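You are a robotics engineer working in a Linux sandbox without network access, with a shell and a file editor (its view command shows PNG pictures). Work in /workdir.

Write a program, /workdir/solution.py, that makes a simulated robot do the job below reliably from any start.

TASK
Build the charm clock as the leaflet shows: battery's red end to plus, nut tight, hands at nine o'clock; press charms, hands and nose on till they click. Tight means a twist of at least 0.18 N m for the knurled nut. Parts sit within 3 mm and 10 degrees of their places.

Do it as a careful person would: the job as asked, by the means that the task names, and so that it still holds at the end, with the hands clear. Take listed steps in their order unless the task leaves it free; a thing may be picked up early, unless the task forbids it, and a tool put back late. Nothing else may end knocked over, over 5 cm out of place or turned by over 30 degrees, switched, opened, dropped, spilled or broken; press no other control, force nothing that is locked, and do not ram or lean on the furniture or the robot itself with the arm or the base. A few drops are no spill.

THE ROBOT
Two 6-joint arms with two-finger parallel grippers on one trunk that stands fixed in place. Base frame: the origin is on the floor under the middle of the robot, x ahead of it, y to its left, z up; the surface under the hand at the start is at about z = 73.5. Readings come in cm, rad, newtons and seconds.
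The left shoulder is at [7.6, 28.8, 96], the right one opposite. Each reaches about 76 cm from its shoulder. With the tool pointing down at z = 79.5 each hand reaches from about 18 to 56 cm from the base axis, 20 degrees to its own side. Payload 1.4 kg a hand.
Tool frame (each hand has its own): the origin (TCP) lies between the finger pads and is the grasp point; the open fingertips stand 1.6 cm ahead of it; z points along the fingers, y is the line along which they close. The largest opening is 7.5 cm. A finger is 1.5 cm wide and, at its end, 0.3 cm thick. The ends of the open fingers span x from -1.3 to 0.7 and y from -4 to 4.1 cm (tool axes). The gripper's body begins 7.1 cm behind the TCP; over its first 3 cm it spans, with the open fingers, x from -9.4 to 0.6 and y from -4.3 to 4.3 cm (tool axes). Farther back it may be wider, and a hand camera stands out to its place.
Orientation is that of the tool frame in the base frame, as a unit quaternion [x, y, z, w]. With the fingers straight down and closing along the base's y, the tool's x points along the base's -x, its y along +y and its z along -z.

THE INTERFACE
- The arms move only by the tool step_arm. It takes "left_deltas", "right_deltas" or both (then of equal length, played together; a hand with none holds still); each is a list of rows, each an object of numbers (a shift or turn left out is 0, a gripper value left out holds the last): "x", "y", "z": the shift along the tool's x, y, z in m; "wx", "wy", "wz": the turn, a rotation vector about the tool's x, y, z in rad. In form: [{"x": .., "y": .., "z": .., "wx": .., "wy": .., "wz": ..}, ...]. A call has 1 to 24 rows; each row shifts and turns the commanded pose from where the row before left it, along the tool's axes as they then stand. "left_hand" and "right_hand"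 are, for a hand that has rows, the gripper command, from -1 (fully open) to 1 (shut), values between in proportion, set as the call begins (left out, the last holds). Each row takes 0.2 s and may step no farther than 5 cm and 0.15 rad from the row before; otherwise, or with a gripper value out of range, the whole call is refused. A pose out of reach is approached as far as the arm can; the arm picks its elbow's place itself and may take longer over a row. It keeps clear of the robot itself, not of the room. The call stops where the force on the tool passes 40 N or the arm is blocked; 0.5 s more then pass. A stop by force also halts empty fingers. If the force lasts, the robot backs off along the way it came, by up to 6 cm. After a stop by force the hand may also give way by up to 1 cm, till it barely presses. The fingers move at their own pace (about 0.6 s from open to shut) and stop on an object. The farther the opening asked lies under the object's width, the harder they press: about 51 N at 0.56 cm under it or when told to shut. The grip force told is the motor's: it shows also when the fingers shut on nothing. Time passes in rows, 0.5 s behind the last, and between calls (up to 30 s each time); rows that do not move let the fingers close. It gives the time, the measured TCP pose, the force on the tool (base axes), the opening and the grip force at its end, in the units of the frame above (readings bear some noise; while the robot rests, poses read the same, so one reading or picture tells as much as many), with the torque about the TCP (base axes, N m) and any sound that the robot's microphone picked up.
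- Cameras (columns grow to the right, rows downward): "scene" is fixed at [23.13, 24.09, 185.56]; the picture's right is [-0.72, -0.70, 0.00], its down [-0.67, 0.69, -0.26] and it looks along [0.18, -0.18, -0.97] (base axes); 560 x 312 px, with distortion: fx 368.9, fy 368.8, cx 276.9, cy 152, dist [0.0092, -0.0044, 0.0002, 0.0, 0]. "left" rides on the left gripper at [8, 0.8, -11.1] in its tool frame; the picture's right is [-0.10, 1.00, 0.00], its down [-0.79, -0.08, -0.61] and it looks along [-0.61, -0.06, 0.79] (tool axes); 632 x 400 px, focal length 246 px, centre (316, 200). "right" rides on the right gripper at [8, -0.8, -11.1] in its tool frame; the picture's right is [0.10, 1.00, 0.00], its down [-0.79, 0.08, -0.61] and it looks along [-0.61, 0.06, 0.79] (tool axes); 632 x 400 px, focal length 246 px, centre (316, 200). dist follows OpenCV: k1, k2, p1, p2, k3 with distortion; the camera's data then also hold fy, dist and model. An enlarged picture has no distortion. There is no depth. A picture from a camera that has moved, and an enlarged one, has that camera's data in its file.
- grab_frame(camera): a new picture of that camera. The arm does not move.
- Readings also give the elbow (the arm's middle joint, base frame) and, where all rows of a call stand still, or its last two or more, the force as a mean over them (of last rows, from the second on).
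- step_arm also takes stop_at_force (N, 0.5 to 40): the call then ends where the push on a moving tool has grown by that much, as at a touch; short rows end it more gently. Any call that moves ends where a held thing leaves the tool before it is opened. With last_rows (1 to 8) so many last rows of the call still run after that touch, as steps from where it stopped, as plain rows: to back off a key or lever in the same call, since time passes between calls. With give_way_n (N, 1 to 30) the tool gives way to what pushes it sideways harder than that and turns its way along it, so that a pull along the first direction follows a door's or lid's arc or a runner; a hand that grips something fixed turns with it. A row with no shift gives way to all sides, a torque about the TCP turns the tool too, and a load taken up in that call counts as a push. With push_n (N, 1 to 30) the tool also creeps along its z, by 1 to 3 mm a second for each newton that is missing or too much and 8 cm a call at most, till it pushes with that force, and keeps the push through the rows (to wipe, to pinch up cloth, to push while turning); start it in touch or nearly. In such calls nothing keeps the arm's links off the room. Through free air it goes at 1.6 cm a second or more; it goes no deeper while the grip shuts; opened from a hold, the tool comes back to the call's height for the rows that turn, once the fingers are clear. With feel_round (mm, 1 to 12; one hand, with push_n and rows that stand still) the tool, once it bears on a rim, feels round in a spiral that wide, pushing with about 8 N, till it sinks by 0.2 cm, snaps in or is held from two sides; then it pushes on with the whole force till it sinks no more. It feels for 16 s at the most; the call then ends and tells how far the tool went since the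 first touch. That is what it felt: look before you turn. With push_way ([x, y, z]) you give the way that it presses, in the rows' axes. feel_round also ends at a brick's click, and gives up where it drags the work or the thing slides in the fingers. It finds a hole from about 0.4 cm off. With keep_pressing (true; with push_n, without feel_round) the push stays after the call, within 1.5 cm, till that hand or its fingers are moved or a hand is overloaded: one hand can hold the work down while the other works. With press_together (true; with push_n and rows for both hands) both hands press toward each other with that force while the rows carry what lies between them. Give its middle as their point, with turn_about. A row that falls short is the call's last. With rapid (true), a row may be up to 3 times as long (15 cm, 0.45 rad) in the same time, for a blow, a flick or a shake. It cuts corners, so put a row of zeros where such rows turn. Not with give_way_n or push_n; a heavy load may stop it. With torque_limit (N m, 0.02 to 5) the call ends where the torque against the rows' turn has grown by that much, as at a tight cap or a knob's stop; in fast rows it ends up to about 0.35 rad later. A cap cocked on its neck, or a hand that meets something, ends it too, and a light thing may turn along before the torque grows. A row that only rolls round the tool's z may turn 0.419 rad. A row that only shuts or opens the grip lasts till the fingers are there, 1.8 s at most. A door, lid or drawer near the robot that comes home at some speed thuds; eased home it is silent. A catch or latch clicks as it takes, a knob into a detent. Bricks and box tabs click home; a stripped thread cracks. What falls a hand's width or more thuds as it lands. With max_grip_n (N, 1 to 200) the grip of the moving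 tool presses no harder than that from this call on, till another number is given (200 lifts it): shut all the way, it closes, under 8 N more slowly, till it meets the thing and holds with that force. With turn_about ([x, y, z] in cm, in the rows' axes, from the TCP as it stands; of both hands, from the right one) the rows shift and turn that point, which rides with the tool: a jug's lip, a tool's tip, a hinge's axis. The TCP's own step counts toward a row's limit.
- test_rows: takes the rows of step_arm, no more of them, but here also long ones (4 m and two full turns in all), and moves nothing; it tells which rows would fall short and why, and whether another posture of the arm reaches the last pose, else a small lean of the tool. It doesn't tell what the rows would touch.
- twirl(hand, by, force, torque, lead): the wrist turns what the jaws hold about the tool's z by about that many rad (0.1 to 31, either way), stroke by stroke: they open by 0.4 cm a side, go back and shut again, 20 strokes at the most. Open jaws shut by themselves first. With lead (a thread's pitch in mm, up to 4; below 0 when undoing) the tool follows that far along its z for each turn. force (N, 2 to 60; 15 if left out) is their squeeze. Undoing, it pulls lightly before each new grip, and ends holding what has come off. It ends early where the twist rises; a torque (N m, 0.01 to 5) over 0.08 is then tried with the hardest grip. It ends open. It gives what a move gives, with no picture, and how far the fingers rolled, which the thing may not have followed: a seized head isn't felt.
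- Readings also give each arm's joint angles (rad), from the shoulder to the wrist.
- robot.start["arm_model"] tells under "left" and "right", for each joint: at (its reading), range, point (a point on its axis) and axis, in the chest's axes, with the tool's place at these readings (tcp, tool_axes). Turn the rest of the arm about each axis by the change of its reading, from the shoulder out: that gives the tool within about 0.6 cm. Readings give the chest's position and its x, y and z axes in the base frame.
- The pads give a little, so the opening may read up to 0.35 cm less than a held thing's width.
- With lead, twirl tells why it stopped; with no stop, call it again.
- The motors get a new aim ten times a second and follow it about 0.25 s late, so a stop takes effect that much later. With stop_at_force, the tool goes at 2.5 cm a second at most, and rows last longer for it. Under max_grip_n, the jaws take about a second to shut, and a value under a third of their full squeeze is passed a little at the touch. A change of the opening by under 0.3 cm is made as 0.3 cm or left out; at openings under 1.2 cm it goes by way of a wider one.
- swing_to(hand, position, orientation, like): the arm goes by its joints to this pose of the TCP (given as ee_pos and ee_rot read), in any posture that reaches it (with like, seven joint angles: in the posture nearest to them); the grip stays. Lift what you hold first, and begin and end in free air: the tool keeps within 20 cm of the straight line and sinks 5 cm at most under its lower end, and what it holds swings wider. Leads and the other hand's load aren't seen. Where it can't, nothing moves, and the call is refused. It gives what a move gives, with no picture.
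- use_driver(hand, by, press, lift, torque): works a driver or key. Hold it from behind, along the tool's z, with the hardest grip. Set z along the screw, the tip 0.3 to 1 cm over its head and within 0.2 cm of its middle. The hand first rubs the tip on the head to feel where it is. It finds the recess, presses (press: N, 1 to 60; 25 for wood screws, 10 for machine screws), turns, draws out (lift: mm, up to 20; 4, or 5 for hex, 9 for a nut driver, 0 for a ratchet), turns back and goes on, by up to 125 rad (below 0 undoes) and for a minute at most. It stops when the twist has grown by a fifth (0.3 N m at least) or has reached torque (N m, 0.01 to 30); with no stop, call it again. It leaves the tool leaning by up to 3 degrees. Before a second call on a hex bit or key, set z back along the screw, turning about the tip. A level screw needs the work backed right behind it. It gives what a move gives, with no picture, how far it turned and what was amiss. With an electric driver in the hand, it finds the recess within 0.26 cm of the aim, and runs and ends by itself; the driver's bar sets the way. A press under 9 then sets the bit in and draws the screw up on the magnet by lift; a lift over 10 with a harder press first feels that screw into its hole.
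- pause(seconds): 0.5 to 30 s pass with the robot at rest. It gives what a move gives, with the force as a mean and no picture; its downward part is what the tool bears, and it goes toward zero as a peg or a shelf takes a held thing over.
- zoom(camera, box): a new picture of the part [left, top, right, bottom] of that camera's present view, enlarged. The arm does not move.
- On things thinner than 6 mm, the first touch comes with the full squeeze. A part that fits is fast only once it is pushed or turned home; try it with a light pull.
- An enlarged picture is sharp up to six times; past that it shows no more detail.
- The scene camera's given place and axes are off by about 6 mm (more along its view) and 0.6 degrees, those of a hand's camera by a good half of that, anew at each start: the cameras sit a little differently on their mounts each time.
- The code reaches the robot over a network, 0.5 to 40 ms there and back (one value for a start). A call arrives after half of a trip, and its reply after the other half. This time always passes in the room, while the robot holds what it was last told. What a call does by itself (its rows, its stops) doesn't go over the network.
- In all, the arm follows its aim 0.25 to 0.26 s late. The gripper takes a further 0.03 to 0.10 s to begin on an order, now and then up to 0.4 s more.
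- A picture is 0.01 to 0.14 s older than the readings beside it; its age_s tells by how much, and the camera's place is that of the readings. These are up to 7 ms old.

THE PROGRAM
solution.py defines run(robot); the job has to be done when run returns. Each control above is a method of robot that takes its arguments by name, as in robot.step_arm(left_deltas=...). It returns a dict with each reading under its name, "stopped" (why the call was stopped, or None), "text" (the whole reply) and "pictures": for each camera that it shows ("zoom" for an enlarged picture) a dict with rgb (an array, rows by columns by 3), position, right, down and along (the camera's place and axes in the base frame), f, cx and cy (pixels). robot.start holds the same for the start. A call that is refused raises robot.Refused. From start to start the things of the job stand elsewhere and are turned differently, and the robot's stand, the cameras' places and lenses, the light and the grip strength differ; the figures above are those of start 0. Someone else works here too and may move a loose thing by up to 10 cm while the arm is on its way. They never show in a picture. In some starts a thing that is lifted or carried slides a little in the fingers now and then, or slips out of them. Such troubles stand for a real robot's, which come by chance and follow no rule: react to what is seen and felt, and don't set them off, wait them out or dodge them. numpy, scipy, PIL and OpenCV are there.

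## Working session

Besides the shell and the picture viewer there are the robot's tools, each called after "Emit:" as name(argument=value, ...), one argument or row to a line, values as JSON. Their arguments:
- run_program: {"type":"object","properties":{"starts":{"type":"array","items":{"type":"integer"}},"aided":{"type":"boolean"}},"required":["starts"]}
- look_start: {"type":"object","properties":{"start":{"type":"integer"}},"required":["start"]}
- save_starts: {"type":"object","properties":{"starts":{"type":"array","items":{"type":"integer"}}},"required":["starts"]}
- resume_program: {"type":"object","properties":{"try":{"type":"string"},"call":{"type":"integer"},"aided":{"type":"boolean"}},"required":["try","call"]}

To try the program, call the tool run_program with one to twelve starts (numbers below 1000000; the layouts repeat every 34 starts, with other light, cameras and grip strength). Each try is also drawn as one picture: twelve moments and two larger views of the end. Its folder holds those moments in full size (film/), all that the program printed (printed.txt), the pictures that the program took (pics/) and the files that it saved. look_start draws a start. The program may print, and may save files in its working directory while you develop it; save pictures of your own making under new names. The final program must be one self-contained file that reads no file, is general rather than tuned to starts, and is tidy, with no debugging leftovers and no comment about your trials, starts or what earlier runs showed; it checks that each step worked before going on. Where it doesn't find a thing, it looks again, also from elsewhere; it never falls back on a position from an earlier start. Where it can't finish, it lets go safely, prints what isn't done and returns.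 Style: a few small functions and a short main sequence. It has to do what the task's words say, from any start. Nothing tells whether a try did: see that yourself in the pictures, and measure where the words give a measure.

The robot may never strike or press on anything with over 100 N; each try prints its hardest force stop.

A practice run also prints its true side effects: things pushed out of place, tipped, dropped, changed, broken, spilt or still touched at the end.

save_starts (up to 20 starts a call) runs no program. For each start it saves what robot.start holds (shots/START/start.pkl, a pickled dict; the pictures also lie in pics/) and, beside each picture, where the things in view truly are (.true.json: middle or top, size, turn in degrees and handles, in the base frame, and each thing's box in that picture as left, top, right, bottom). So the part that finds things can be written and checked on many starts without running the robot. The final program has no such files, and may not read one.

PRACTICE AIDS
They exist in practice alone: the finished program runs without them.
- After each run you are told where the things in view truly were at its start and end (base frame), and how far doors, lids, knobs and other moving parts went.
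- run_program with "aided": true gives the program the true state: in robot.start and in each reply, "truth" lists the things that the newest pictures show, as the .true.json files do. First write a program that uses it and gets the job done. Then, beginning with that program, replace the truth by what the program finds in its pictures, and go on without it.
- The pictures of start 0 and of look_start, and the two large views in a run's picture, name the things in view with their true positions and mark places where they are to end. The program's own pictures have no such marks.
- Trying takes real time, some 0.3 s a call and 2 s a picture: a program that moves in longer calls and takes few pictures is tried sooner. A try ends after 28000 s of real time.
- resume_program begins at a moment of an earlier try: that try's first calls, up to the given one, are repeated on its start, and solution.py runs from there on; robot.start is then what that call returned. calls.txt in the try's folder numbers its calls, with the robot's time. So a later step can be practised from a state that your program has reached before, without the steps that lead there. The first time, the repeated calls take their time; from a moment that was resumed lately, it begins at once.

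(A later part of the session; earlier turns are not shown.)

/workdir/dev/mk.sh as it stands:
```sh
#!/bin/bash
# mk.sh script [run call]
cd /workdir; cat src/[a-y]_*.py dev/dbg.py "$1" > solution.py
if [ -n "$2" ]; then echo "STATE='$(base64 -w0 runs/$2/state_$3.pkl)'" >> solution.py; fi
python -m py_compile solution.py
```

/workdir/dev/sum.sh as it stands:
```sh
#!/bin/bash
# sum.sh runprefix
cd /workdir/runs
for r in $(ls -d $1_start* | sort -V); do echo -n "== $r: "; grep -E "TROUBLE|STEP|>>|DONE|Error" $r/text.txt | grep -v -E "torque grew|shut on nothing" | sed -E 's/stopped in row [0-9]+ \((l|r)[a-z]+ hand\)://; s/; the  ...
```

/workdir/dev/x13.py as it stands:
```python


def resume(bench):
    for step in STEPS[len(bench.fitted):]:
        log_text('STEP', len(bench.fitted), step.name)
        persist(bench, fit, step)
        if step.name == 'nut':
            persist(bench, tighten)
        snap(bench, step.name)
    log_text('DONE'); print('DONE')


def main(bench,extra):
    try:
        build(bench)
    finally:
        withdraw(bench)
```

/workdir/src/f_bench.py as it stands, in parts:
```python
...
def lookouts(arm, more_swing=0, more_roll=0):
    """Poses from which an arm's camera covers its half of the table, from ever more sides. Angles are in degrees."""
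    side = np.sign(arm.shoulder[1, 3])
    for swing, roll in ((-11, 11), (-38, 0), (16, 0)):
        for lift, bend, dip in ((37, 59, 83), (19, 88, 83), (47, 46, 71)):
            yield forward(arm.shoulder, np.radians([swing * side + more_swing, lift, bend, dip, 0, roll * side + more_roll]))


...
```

```bash
cd /workdir; sed -i 's/((37, 59, 83), (19, 88, 83), (47, 46, 71))/((35, 62, 83), (16, 93, 83), (46, 47, 72))/' src/f_bench.py; python dev/r10.py | head -36
```

```text
    -54       -34       -14       6         26        46        
 14 .......................111.11111.......................
 16 ................111111222222222211111..................
 18 .....111111111111111112222222222211111111111111........
 20 1111111111111111111112222222222222111111111111111111111
 22 1111111111111111111112222222222222111111111111111111111
 24 1111111111111111111112222222222222111111111111111111111
 26 1111111111111111111112222222222222111111111111111111111
 28 1111111111111111111112222222222222111111111111111111111
 30 1111111111111111111112222222222222111111111111111111111
 32 1111111111111111111113333444433331111111111111111111111
 34 1111111111111122222234444444444443222221111111111111111
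 36 1111222222122222222222344444443333212222222211222111111
 38 2222222221122222222222222222222222212222222211122222222
 40 2222222211121111111222222222222222211111112211122222222
 42 2221111111111111111122222222222222211111111111111111222
 44 1111111111111111111122222222222222211111111111111111111
 46 1111111111111111111123332222222332111111111111111111111
 48 1111111111111111111134444444444444211111111111111111111
 50 1111111111222222222334444444444444322222222221111111111
 52 1122222222222222223333444444444443333222222222222222111
 54 1222222222211222223333334444444432333222222122222222211
 56 1222222222111222223333223443333222332222221112222222221
 58 1222222222111222211222222222222222232222222111222222221
 60 1122222111111111111222222222222222211111111111122222211
 62 1111111111111111111122222222222222211111111111111111111
 64 1111111111111111111112222222222222111111111111111111111
 66 1111111111111111111112222222222222111111111111111111111
 68 111111111111111111111122222222222111111111111111111111.
 70 .11111111111..111111111222222212111111111..1111111111..
 72 ..1111111111..11111111111122211.111111111...11111111...
 74 ....1111111...1111111111.11211..111111111....111111....
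1 [40.97 22.09 96.58] -0.01 [41.26 22.03 96.54] [-11.  35.  62.  83.  -0.  11.]
1 [28.5  24.51 96.31] -0.01 [28.83 24.44 96.18] [-11.  16.  93.  83.   0.  11.]
1 [50.75 20.19 94.87] 0.18 [50.77 20.19 94.88] [-11.  46.  47.  72.   0.  11.]
1 [33.73  6.87 96.45] -0.01 [33.97  6.68 96.41] [-38.  35.  62.  83.   0.   0.]
```

```bash
cd /workdir; dev/sum.sh 036 | cut -c1-900; grep -n -i "blocked" runs/036_start*/text.txt | cut -c1-260 | head -20
```

```text
== 036_start1: {[94] >> the held thing left the tool} [119]bat [172]dia [201]nut [408]gre [475]blu [501]yel [528]red [583]hea [609]hea [636]hea [665]hea [732]sta [760]sta [820]sta [871]sta [921]hou [975]min [1024]nos {[1053] DONE} 
== 036_start3: [102]bat [150]dia [180]nut [379]gre [436]blu [462]yel [513]red [558]hea [584]hea [612]hea [663]hea [750]sta [789]sta [817]sta [854]sta [905]hou [956]min [1012]nos {[1043] DONE} 
== 036_start6: [82]bat [127]dia [211]nut [421]gre [561]blu [609]yel [657]red [704]hea [742]hea [773]hea [818]hea [853]sta [906]sta [935]sta [961]sta [1056]hou [1104]min [1133]nos {[1159] DONE} 
== 036_start7: [86]bat [135]dia {[151] >> the held thing left the tool} [191]nut [437]gre [514]blu [540]yel [574]red [619]hea [650]hea [686]hea [725]hea [766]sta [805]sta [832]sta [865]sta [974]hou [1041]min [1091]nos {[1138] DONE} 
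== 036_start9: [103]bat [148]dia {[240] TROUBLE the dial does not go on} {[263] >> the held thing left the tool} {[299] TROUBLE no dial is to be seen} {[330] TROUBLE no dial is to be seen} {[373] TROUBLE no dial is to be seen} {[411] TROUBLE no dial is to be seen} {[454] TROUBLE no dial is to be seen} {[490] TROUBLE no dial is to be seen} 
== 036_start10: [191]bat [234]dia [275]nut [474]gre [509]blu [536]yel [584]red [640]hea [679]hea [704]hea [742]hea [770]sta [827]sta [865]sta [892]sta [948]hou [995]min [1044]nos {[1087] DONE} 
== 036_start11: [112]bat [155]dia [245]nut [438]gre [486]blu [514]yel [554]red [579]hea [612]hea [640]hea [679]hea [727]sta [809]sta [837]sta [864]sta [930]hou {[1085] TROUBLE the hour hand could not be taken up} [1158]min [1319]nos {[1370] DONE} 
== 036_start13: [124]bat [177]dia [265]nut [549]gre [575]blu [602]yel [643]red [668]hea [698]hea [736]hea [763]hea [816]sta [842]sta [890]sta [956]sta [1013]hou [1063]min [1114]nos {[1139] DONE} 
== 036_start14: [83]bat [135]dia [161]nut [413]gre [471]blu [506]yel [554]red [581]hea {[666] >> the arm was blocked} [672]hea [730]hea [772]hea [799]sta [857]sta [886]sta [945]sta [986]hou [1018]min [1064]nos {[1089] DONE} 
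== 036_start15: [81]bat [125]dia [153]nut [366]gre [412]blu [442]yel [513]red [560]hea [594]hea [622]hea [650]hea [815]sta {[864] TROUBLE the star does not go on} [901]sta {[921] >> the held thing left the tool} [995]sta [1064]sta [1173]hou [1203]min [1285]nos {[1311] DONE} 
== 036_start16: [87]bat [113]dia [161]nut {[253] TROUBLE no nut is to be seen} {[341] TROUBLE no nut is to be seen} {[424] TROUBLE no nut is to be seen} {[505] TROUBLE no nut is to be seen} {[603] TROUBLE no nut is to be seen} {[769] TROUBLE no nut is to be seen} [1151]gre [1205]blu [1252]yel [1299]red [1337]hea [1375]hea [1422]hea [1473]hea [1500]sta [1528]sta [1555]sta [1582]sta [1644]hou [1701]min [1810]nos {[1848] DONE} 
== 036_start17: {[104] >> the force on the tool passed its limit at 40 N } [128]bat [182]dia [214]nut [410]gre [505]blu [556]yel [596]red [641]hea {[684] >> the held thing left the tool} {[690] TROUBLE the heart slipped out} {[798] >> the arm was blocked (hand on something outside)} {[844] TROUBLE the heart does not go on} {[878] >> the arm was blocked} [884]hea {[939] >> the arm was blocked} [945]hea [975]hea {[997] >> the held thing left the tool} [1095]sta [1148]sta [1176]sta [1225]sta [1312]hou [1368]min {[1383] >> the held thing left the tool} [1428]nos {[1497] DONE} 
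runs/036_start14/text.txt:369:[666]    >> stopped in row 8 (right hand): the arm was blocked; the commanded pose is now the measured one
runs/036_start17/text.txt:426:[798]    >> stopped in row 7 (left hand): the arm was blocked (hand on something outside); the commanded pose is now the measured one
runs/036_start17/text.txt:482:[878]    >> stopped in row 12 (right hand): the arm was blocked; the commanded pose is now the measured one
runs/036_start17/text.txt:525:[939]    >> stopped in row 10 (right hand): the arm was blocked; the commanded pose is now the measured one
```

```bash
cd /workdir; grep -n -E "seen|cal |OUTLIER|large|TROUBLE|LOOSE" runs/036_start10/text.txt | cut -c1-200 | head -70; cat dev/dbg.py
```

```text
1:[3] large base [0.83, 0.0]
2:[6] large base [0.84]
3:[6] seen 0.84 0.95
4:[6] cal 1 0.11 [45.97 10.21] [-0.01 -0.21 -0.14 -1.24  0.96 -0.17] [-0.   -0.   -0.22 -0.09  0.17  0.01 -0.16 -1.04 -0.08  0.57 -0.03  0.   -0.08]
5:[9] large base [0.92]
6:[9] seen 0.92 0.92
7:[9] cal 2 0.28 [45.89  9.94] [-0.01  0.12 -0.39 -1.8   0.54 -1.21] [ 0.14  0.17 -0.31 -0.08  0.52  0.32  0.12 -0.97 -0.09  0.55 -0.27  0.67 -0.02]
8:[13] seen 0.91 0.98
9:[13] cal 3 0.49 [45.9   9.94] [-0.01  0.32 -0.41 -1.78  0.57 -1.59] [ 0.01  0.53 -0.31 -0.1   0.58  0.56 -0.29 -0.95 -0.09  0.54  0.18  0.21 -0.16]
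10:[17] seen 0.94 0.98
11:[17] cal 4 0.55 [45.92  9.96] [-0.01  0.19 -0.18 -2.15  0.7  -1.31] [-0.49  1.05 -0.32 -0.1   0.89  0.48  0.4  -1.02 -0.07  0.53 -0.29 -0.02 -0.27]
12:[21] seen 0.85 0.91
13:[21] cal 5 0.5 [45.93  9.95] [-0.01  0.17 -0.06 -2.29  0.74 -1.37] [-0.64  1.29 -0.31 -0.11  1.    0.5   0.51 -1.05 -0.07  0.54 -0.26 -0.11 -0.32]
14:[25] seen 0.87 0.93
15:[25] cal 6 0.49 [45.93  9.93] [-0.01  0.16 -0.03 -2.33  0.74 -1.4 ] [-0.67  1.22 -0.32 -0.11  1.02  0.53  0.52 -1.03 -0.08  0.55 -0.25 -0.08 -0.33]
16:[28] seen 0.92 0.94
17:[28] cal 7 0.47 [45.93  9.93] [-0.01  0.11 -0.01 -2.32  0.72 -1.4 ] [-0.6   1.08 -0.31 -0.11  0.99  0.57  0.53 -1.04 -0.08  0.55 -0.25 -0.1  -0.39]
18:[31] seen 0.93 0.94
19:[31] cal 8 0.45 [45.91  9.9 ] [-0.01  0.08 -0.   -2.41  0.7  -1.39] [-0.78  1.21 -0.32 -0.11  1.09  0.74  0.69 -1.06 -0.09  0.55 -0.21 -0.15 -0.4 ]
20:[33] large dial [0.33, 0.26]
21:[38] large dial [0.96, 0.59]
22:[49] large base [0.92]
23:[49] seen 0.92 0.97
24:[49] cal 1 0.09 [45.91  9.9 ] [-0.18 -0.1  -0.03 -0.24 -0.05 -3.28] [-0.   -0.01 -0.05 -0.09  0.05  0.12 -0.01 -0.57  0.74 -0.17 -0.07 -0.09  0.2 ]
25:[52] large base [0.9, 0.0]
26:[52] seen 0.9 0.89
27:[52] cal 2 0.21 [45.91  9.9 ] [ 0.22  0.19  0.24 -0.72 -0.37 -3.71] [-0.42  0.3  -0.   -0.18  0.54  0.4   0.15 -0.6   0.75 -0.19 -0.45 -0.45  0.17]
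28:[55] seen 0.93 0.93
29:[55] cal 3 0.27 [45.91  9.9 ] [ 0.24  0.02  0.43 -0.69 -0.27 -3.88] [-0.1   0.08  0.04 -0.18  0.55 -0.02 -0.09 -0.56  0.76 -0.2  -0.77 -0.45  0.18]
30:[58] seen 0.91 0.99
31:[58] cal 4 0.34 [45.91  9.9 ] [ 0.42 -0.11  0.2  -0.81 -0.26 -4.  ] [-0.64  0.21  0.02 -0.23  0.71 -0.6   0.67 -0.63  0.74 -0.23 -0.45 -0.62  0.3 ]
32:[62] seen 0.9 0.94
33:[62] cal 5 0.36 [45.91  9.9 ] [ 0.39  0.01  0.15 -0.84 -0.21 -4.  ] [-0.8   0.12  0.01 -0.21  0.82 -0.74  0.6  -0.57  0.75 -0.23 -0.36 -0.69  0.31]
34:[66] seen 0.93 0.92
35:[66] cal 6 0.37 [45.91  9.9 ] [ 0.35  0.06  0.14 -0.85 -0.23 -3.99] [-0.83  0.09  0.   -0.21  0.84 -0.64  0.63 -0.57  0.75 -0.23 -0.35 -0.7   0.32]
36:[70] seen 0.91 1.0
37:[70] cal 7 0.41 [45.91  9.9 ] [ 0.3   0.03  0.2  -0.96 -0.22 -3.97] [-1.03  0.11 -0.01 -0.2   0.93 -0.82  0.72 -0.59  0.76 -0.23 -0.47 -0.82  0.32]
38:[73] seen 0.95 0.96
39:[73] cal 8 0.4 [45.91  9.9 ] [ 0.35 -0.05  0.25 -0.96 -0.19 -4.02] [-1.03  0.06  0.01 -0.21  0.88 -0.89  0.69 -0.59  0.76 -0.22 -0.48 -0.84  0.32]
41:[85] LOOSE ['battery', 'blue bear', 'dial', 'green bear', 'heart', 'heart', 'heart', 'heart', 'hour hand', 'minute hand', 'nose', 'nut', 'red bear', 'star', 'star', 'star', 'star', 'yellow bear']
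44:[91]    round 0.57 by reading [ 0.12 -0.22  0.47] seen [ 0.12 -0.3   0.54]
45:[95]    round 0.6 by reading [0.23 0.05 0.66] seen [0.28 0.18 0.66]
46:[99]    round 0.45 by reading [-0.19 -0.29 -0.31] seen [-0.2  -0.26 -0.31]
47:[103]    round 0.48 by reading [-0.24  0.33 -0.39] seen [-0.2   0.31 -0.39]
48:[107]    round 0.45 by reading [-0.02  0.01 -0.38] seen [ 0.04 -0.1  -0.4 ]
49:[111]    round 0.57 by reading [0.22 0.14 0.55] seen [0.23 0.07 0.59]
50:[115]    round 0.59 by reading [ 0.13 -0.3   1.05] seen [ 0.11 -0.25  1.04]
53:[121]    round 0.47 by reading [ 0.01 -0.04 -0.16] seen [-0.02 -0.1  -0.14]
54:[125]    round 0.44 by reading [-0.13  0.05 -0.21] seen [-0.12  0.06 -0.19]
55:[129]    round 0.46 by reading [-0.14  0.12 -0.28] seen [-0.2   0.15 -0.28]
56:[133]    round 0.57 by reading [ 0.14 -0.02  0.36] seen [ 0.14 -0.02  0.4 ]
57:[137]    round 0.58 by reading [ 0.46 -0.3   0.65] seen [ 0.51 -0.32  0.56]
58:[141]    round 0.52 by reading [-0.13 -0.03  0.19] seen [-0.16 -0.05  0.26]
59:[145]    round 0.47 by reading [-0.22  0.02 -0.32] seen [-0.26  0.05 -0.32]
62:[151]    round 0.45 by reading [-0.26 -0.47 -0.2 ] seen [-0.28 -0.45 -0.18]
63:[155]    round 0.63 by reading [ 0.25 -0.01  0.72] seen [ 0.21 -0.07  0.73]
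64:[159]    round 0.45 by reading [-0.17 -0.31 -0.12] seen [-0.21 -0.29 -0.1 ]
70:[171]    round 0.59 by reading [ 0.35 -0.27  0.58] seen [ 0.3  -0.26  0.59]
71:[175]    round 0.55 by reading [-0.08  0.08  0.17] seen [-0.09  0.04  0.2 ]
72:[179]    round 0.5 by reading [-0.02 -0.02 -0.07] seen [-0.06  0.   -0.08]
82:[196]    round 0.64 by reading [-0.06 -0.32 -0.06] seen [-0.1  -0.38 -0.07]
90:[213]    round 0.66 by reading [0.1  0.03 0.06] seen [0.13 0.01 0.06]
109:[240]    round 0.94 by reading [-0.14  0.03 -0.02] seen [-0.11 -0.03  0.03]
140:[280]    round 0.85 by reading [ 0.25 -0.    0.11] seen [ 0.25 -0.07  0.11]
148:[296]    round 0.71 by reading [-0.16  0.01 -0.08] seen [-0.15 -0.02 -0.02]
236:[480]    round 0.91 by reading [-0.33  0.11 -0.28] seen [-0.32  0.08 -0.17]
237:[484]    round 0.91 by reading [ 0.12 -0.11  0.1 ] seen [ 0.41 -0.08  0.09]
238:[488]    round 0.91 by reading [-0.21  0.02 -0.08] seen [-0.2   0.03 -0.08]
258:[514]    round 0.87 by reading [-0.32  0.27 -0.14] seen [-0.31  0.25 -0.04]
279:[542]    round 0.86 by reading [-0.06 -0.02 -0.1 ] seen [-0.06 -0.   -0.05]
import pickle, sys, time, traceback
TAG = ['']
CALLS = [0]
def tag(t): TAG[0] = t
class Counted:
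    def __init__(self, robot): self._r = robot; self.start = robot.start; self.Refused = robot.Refused; self.last = robot.start
    def __getattr__(self, name):
        f = getattr(self._r, name)
        def call(**kw):
            CALLS[0] += 1
            self.last = f(**kw)
            return self.last
        return call
def log(kind, arm, **kw):
    e = dict(kind=kind, call=CALLS[0], tag=TAG[0], side=arm.side, reading=arm.reading, offsets=arm.offsets, pose=arm.pose, lens=arm.lens, opening=arm.opening, truth=arm.robot.last.get('truth'), **kw)
    if kind == 'pic':
        d = dict(kw['data']); d['rgb'] = cv2.imencode('.png', d['rgb'][..., ::-1])[1]; e['data'] = d
    else:
        e['reply'] = {k: v for k, v in arm.reply.items() if k != 'pictures'}
        extra = [l for l in arm.reply['text'].split('\n') if not l.startswith(('time', 'left_', 'right_', 'chest', 'stops so far', 'heard')) and 'joints allow' not in l]
        if any(l.strip() for l in extra): log_text('   >>', ' | '.join(l for l in extra if l.strip())[:400])
    with open('log.pkl', 'ab') as f: pickle.dump(e, f)
np.set_printoptions(precision=2, suppress=True, linewidth=170)
def log_text(*a):
    with open('text.txt', 'a') as f: print(f'[{CALLS[0]}]', *[round(float(x), 2) if isinstance(x, (float, np.floating)) else x for x in a], file=f)
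def report(label, load, goal):
    arm = load.arm; log_text('  ', label, (untwist(inv(goal) @ load.pose) * [10, 10, 10, 57.3, 57.3, 57.3]).round(1), 'F', arm.reply[arm.side + '_contact_force'], arm.reply.get('heard') or '')
def freeze(x):
    if isinstance(x, Thing): return ('Thing', x.name, x.pose, x.share, x.likeness)
    if isinstance(x, list): return [freeze(y) for y in x]
    return x
def thaw(x):
    if isinstance(x, tuple) and len(x) == 5 and isinstance(x[0], str) and x[0] == 'Thing': return Thing(*x[1:])
    if isinstance(x, list): return [thaw(y) for y in x]
    return x
def snap(bench, label, **extra):
    arms = [{k: ({a: b for a, b in v.items() if a != 'pictures'} if k == 'reply' else v) for k, v in arm.__dict__.items() if k != 'robot'} for arm in bench.arms]
    state = dict(call=CALLS[0], arms=arms, bench={k: freeze(v) for k, v in bench.__dict__.items() if k not in ('arms', 'tried', 'dice')}, extra={k: freeze(v) for k, v in extra.items()})
    pickle.dump(state, open(f'state_{CALLS[0]}.pkl', 'wb')); log_text('SNAP', label)
def restore(robot, state):
    CALLS[0] = state['call']
    bench = Bench.__new__(Bench); bench.load = None; bench.tried = []; bench.dice = np.random.default_rng(0); bench.tight = False; bench.upset = set(); bench.__dict__.update({k: thaw(v) for k, v in state['bench'].items()}); bench.arms = []
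    for d in state['arms']:
        arm = Arm.__new__(Arm); arm.load = np.zeros(6); arm.clicked = False; arm.torque = 0; arm.__dict__.update(d); arm.robot = robot; bench.arms.append(arm)
    for t in bench.fitted:
        if t.pose[2, 3] > 50: t.pose = [s.place for s in STEPS if s.name == t.name][0]
    return bench, {k: thaw(v) for k, v in state['extra'].items()}
def run(robot):
    robot = Counted(robot)
    try:
        if 'STATE' in globals():
            import base64
            bench, extra = restore(robot, pickle.loads(base64.b64decode(STATE)))
        else:
            bench, extra = Bench(robot), None
        main(bench, extra)
    except Exception:
        log_text(traceback.format_exc()); print(traceback.format_exc().strip().split("\n")[-1][:150])
```

```bash
cd /workdir; sed -n 352,378p runs/036_start14/text.txt | cut -c1-220; echo; sed -n 468,490p runs/036_start17/text.txt | cut -c1-220; echo; sed -n 512,530p runs/036_start17/text.txt | cut -c1-220
```

```text
[648] held heart [0.89] [-0.02  0.02 -0.02  0.01  0.17  0.37] 2.34
[649]    near [ 1.1 -2.9  3.4 -0.1 -0.7  0.2] F [0.2, 0.6, 0.1] 
[650]    down [ 1.3  0.3  2.3 -0.1  0.  -0.2] F [-2.7, -1.1, 3.7] 
[651]    down [-1.5  2.8  1.8  0.6  0.4 -0.3] F [-0.9, -1.3, 5.5] 
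[652]    touch [-1.4  0.6  0.9  0.6  0.2 -0.3] F [-0.4, -2.0, 7.8] 
[653] clock 0.95 [ 0.01 -0.18 -0.13 -0.17 -0.18  0.26] z -0.2
[653]    MISS heart right aim [-1.8  0. ] miss [2.42 1.13 2.51] tips 0.73
[657] clock 0.95 [0.01 0.16 0.16 0.2  0.1  0.01] z -0.04
[658] held heart [0.82] [ 0.    0.   -0.    0.25  0.17  0.09] 2.34
[659]    near [ 2.1 -0.9  4.2 -0.4 -0.3 -0.1] F [0.1, 0.5, 1.0] 
[660]    down [ 0.  -0.4  2.4 -0.   0.1 -0.2] F [-1.5, -3.7, 4.0] 
[661]    down [-0.1  0.1  1.7  0.  -0.   0. ] F [-2.1, -4.0, 3.4] 
[662]    touch [-0.4 -2.6  0.9  0.3 -0.   0.2] F [-1.0, -1.7, 7.9] 
[663] clock 0.93 [-0.07 -0.09 -0.16 -0.11 -0.02  0.11] z -0.21
[663]    MISS heart right aim [-2.8  -0.57] miss [-1.66 -0.47  2.69] tips 0.73
[664]    press 8 [-1.3, -0.9, 13.1] False
[665]    press 16 [-1.7, -1.9, 19.1] False
[666]    >> stopped in row 8 (right hand): the arm was blocked; the commanded pose is now the measured one
[666]    press 22 [-1.9, -0.1, 5.3] True
[671] clock 0.94 [-0.08 -0.03  0.27  0.11  0.14  0.19] z 0.07
[672] truth [([52.9, 4.2, 77.8], [77.2, 78.3], -91.0, 0)] [52.91  4.36 77.25] -89.69
[672] SNAP heart
[672] STEP 8 heart
[672] route heart [ 37.7  -12.28] 0.56 right final pitch 18.0 width 2.4
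[674] hover heart 0.86 0.31 0.86 [ 0.12 -0.49 -0.01] -0.29 z 0.02
[677]    round 0.86 by reading [-0.08 -0.09 -0.02] seen [-0.04 -0.03  0.03]
[680] gripped 2.34 2.4 [-0.07 -0.02  0.02] 50.1

[857] hover heart 0.91 0.29 0.91 [-0.08  0.11 -0.07] 0.33 z -0.04
[860]    round 0.65 by reading [-0.59 -0.17 -0.48] seen [-0.65 -0.19 -0.43]
[864]    round 0.71 by reading [ 0.34 -0.21  0.06] seen [ 0.33 -0.27  0.07]
[867] gripped 2.31 2.4 [ 0.38 -0.52  0.08] 57.7
[868] held heart [0.74] [-0.06  0.08  0.05  0.03  0.16  2.44] 2.31
[868]    grasp error [-0.09  0.06  0.02] tips 0.62
[871] clock 0.75 [-0.01  0.05  0.09  0.06  0.08  0.16] z -0.01
[872] held heart [0.95] [ 0.02 -0.04  0.    0.18  0.34  1.21] 2.31
[873]    near [ 1.8 -0.   5.6  0.2 -0.2  0.1] F [0.5, 0.9, 0.8] 
[874]    down [ 0.2  0.6  0.8  0.3  0.1 -0. ] F [-2.3, -2.8, 1.2] 
[875]    touch [ 0.1  0.4 -0.6  0.2  0.   0. ] F [-0.5, -0.8, 7.1] 
[876] clock 0.71 [ 0.03 -0.05 -0.14 -0.14 -0.1  -0.29] z -0.15
[876]    MISS heart right aim [0. 0.] miss [0.65 0.47 1.02] tips 0.62
[877]    press 8 [-0.5, -1.2, 10.9] False
[878]    >> stopped in row 12 (right hand): the arm was blocked; the commanded pose is now the measured one
[878]    press 16 [-2.2, -2.3, 3.4] True
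[883] clock 0.83 [-0.06  0.09  0.3   0.26  0.05  0.05] z 0.15
[884] truth [([57.7, 9.1, 77.8], [77.2, 78.3], -91.0, 0)] [58.07  9.4  77.33] -89.38
[884] SNAP heart
[884] STEP 8 heart
[884] route heart [ 44.67 -23.77] 1.86 right final pitch 30.0 width 2.4
[886] hover heart 0.86 0.28 0.87 [ 0.13 -0.68  0.13] -0.21 z 0.09
[889]    round 0.81 by reading [ 0.07 -0.    0.08] seen [ 0.04 -0.04  0.17]

[925]    touch [-0.7  2.5  1.   0.7  0.5 -0. ] F [1.0, 1.1, 8.2] 
[926] clock 0.78 [ 0.12 -0.02 -0.17 -0.09 -0.25 -0.1 ] z -0.16
[926]    MISS heart right aim [ 0.12 -1.  ] miss [2.69 1.9  2.7 ] tips 0.73
[930] clock 0.78 [-0.09  0.1   0.18  0.17  0.16  0.49] z 0.02
[931] held heart [0.68] [ 0.   -0.05  0.02 -0.2  -0.02 -1.07] 2.31
[932]    near [ 0.8 -1.7  5.2 -0.3 -0.4 -0.2] F [-4.0, -2.7, 0.4] 
[933]    down [-2.1  1.5  1.6  0.5  0.3  0.1] F [1.2, 1.5, 0.6] 
[934]    down [-1.6  1.4  1.1  0.5  0.3  0.2] F [-0.2, 0.6, 1.2] 
[935]    down [-1.5  1.4  0.9  0.4  0.3 -0.1] F [0.2, 0.3, 1.8] 
[936]    touch [ 0.7  0.1 -0.4  0.3  0.3 -0.1] F [1.3, 0.9, 7.3] 
[937] clock 0.78 [ 0.07 -0.02 -0.15 -0.14 -0.1  -0.05] z -0.12
[937]    MISS heart right aim [-0.88 -1.95] miss [ 0.27 -0.02  1.15] tips 0.71
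[938]    press 8 [1.2, 0.6, 12.0] False
[939]    >> stopped in row 10 (right hand): the arm was blocked; the commanded pose is now the measured one
[939]    press 16 [-0.5, -1.4, 4.5] True
[944] clock 0.81 [-0.17  0.01  0.21  0.11  0.2   0.14] z 0.09
[945] truth [([57.8, 1.0, 77.8], [77.2, 78.3], -90.0, 0)] [58.29  1.28 77.25] -88.67
[945] SNAP heart
[945] STEP 9 heart
```

```bash
cd /workdir; dev/mk.sh dev/x13.py; rm -rf src_037; cp -r src src_037
```

```text
(no output)
```

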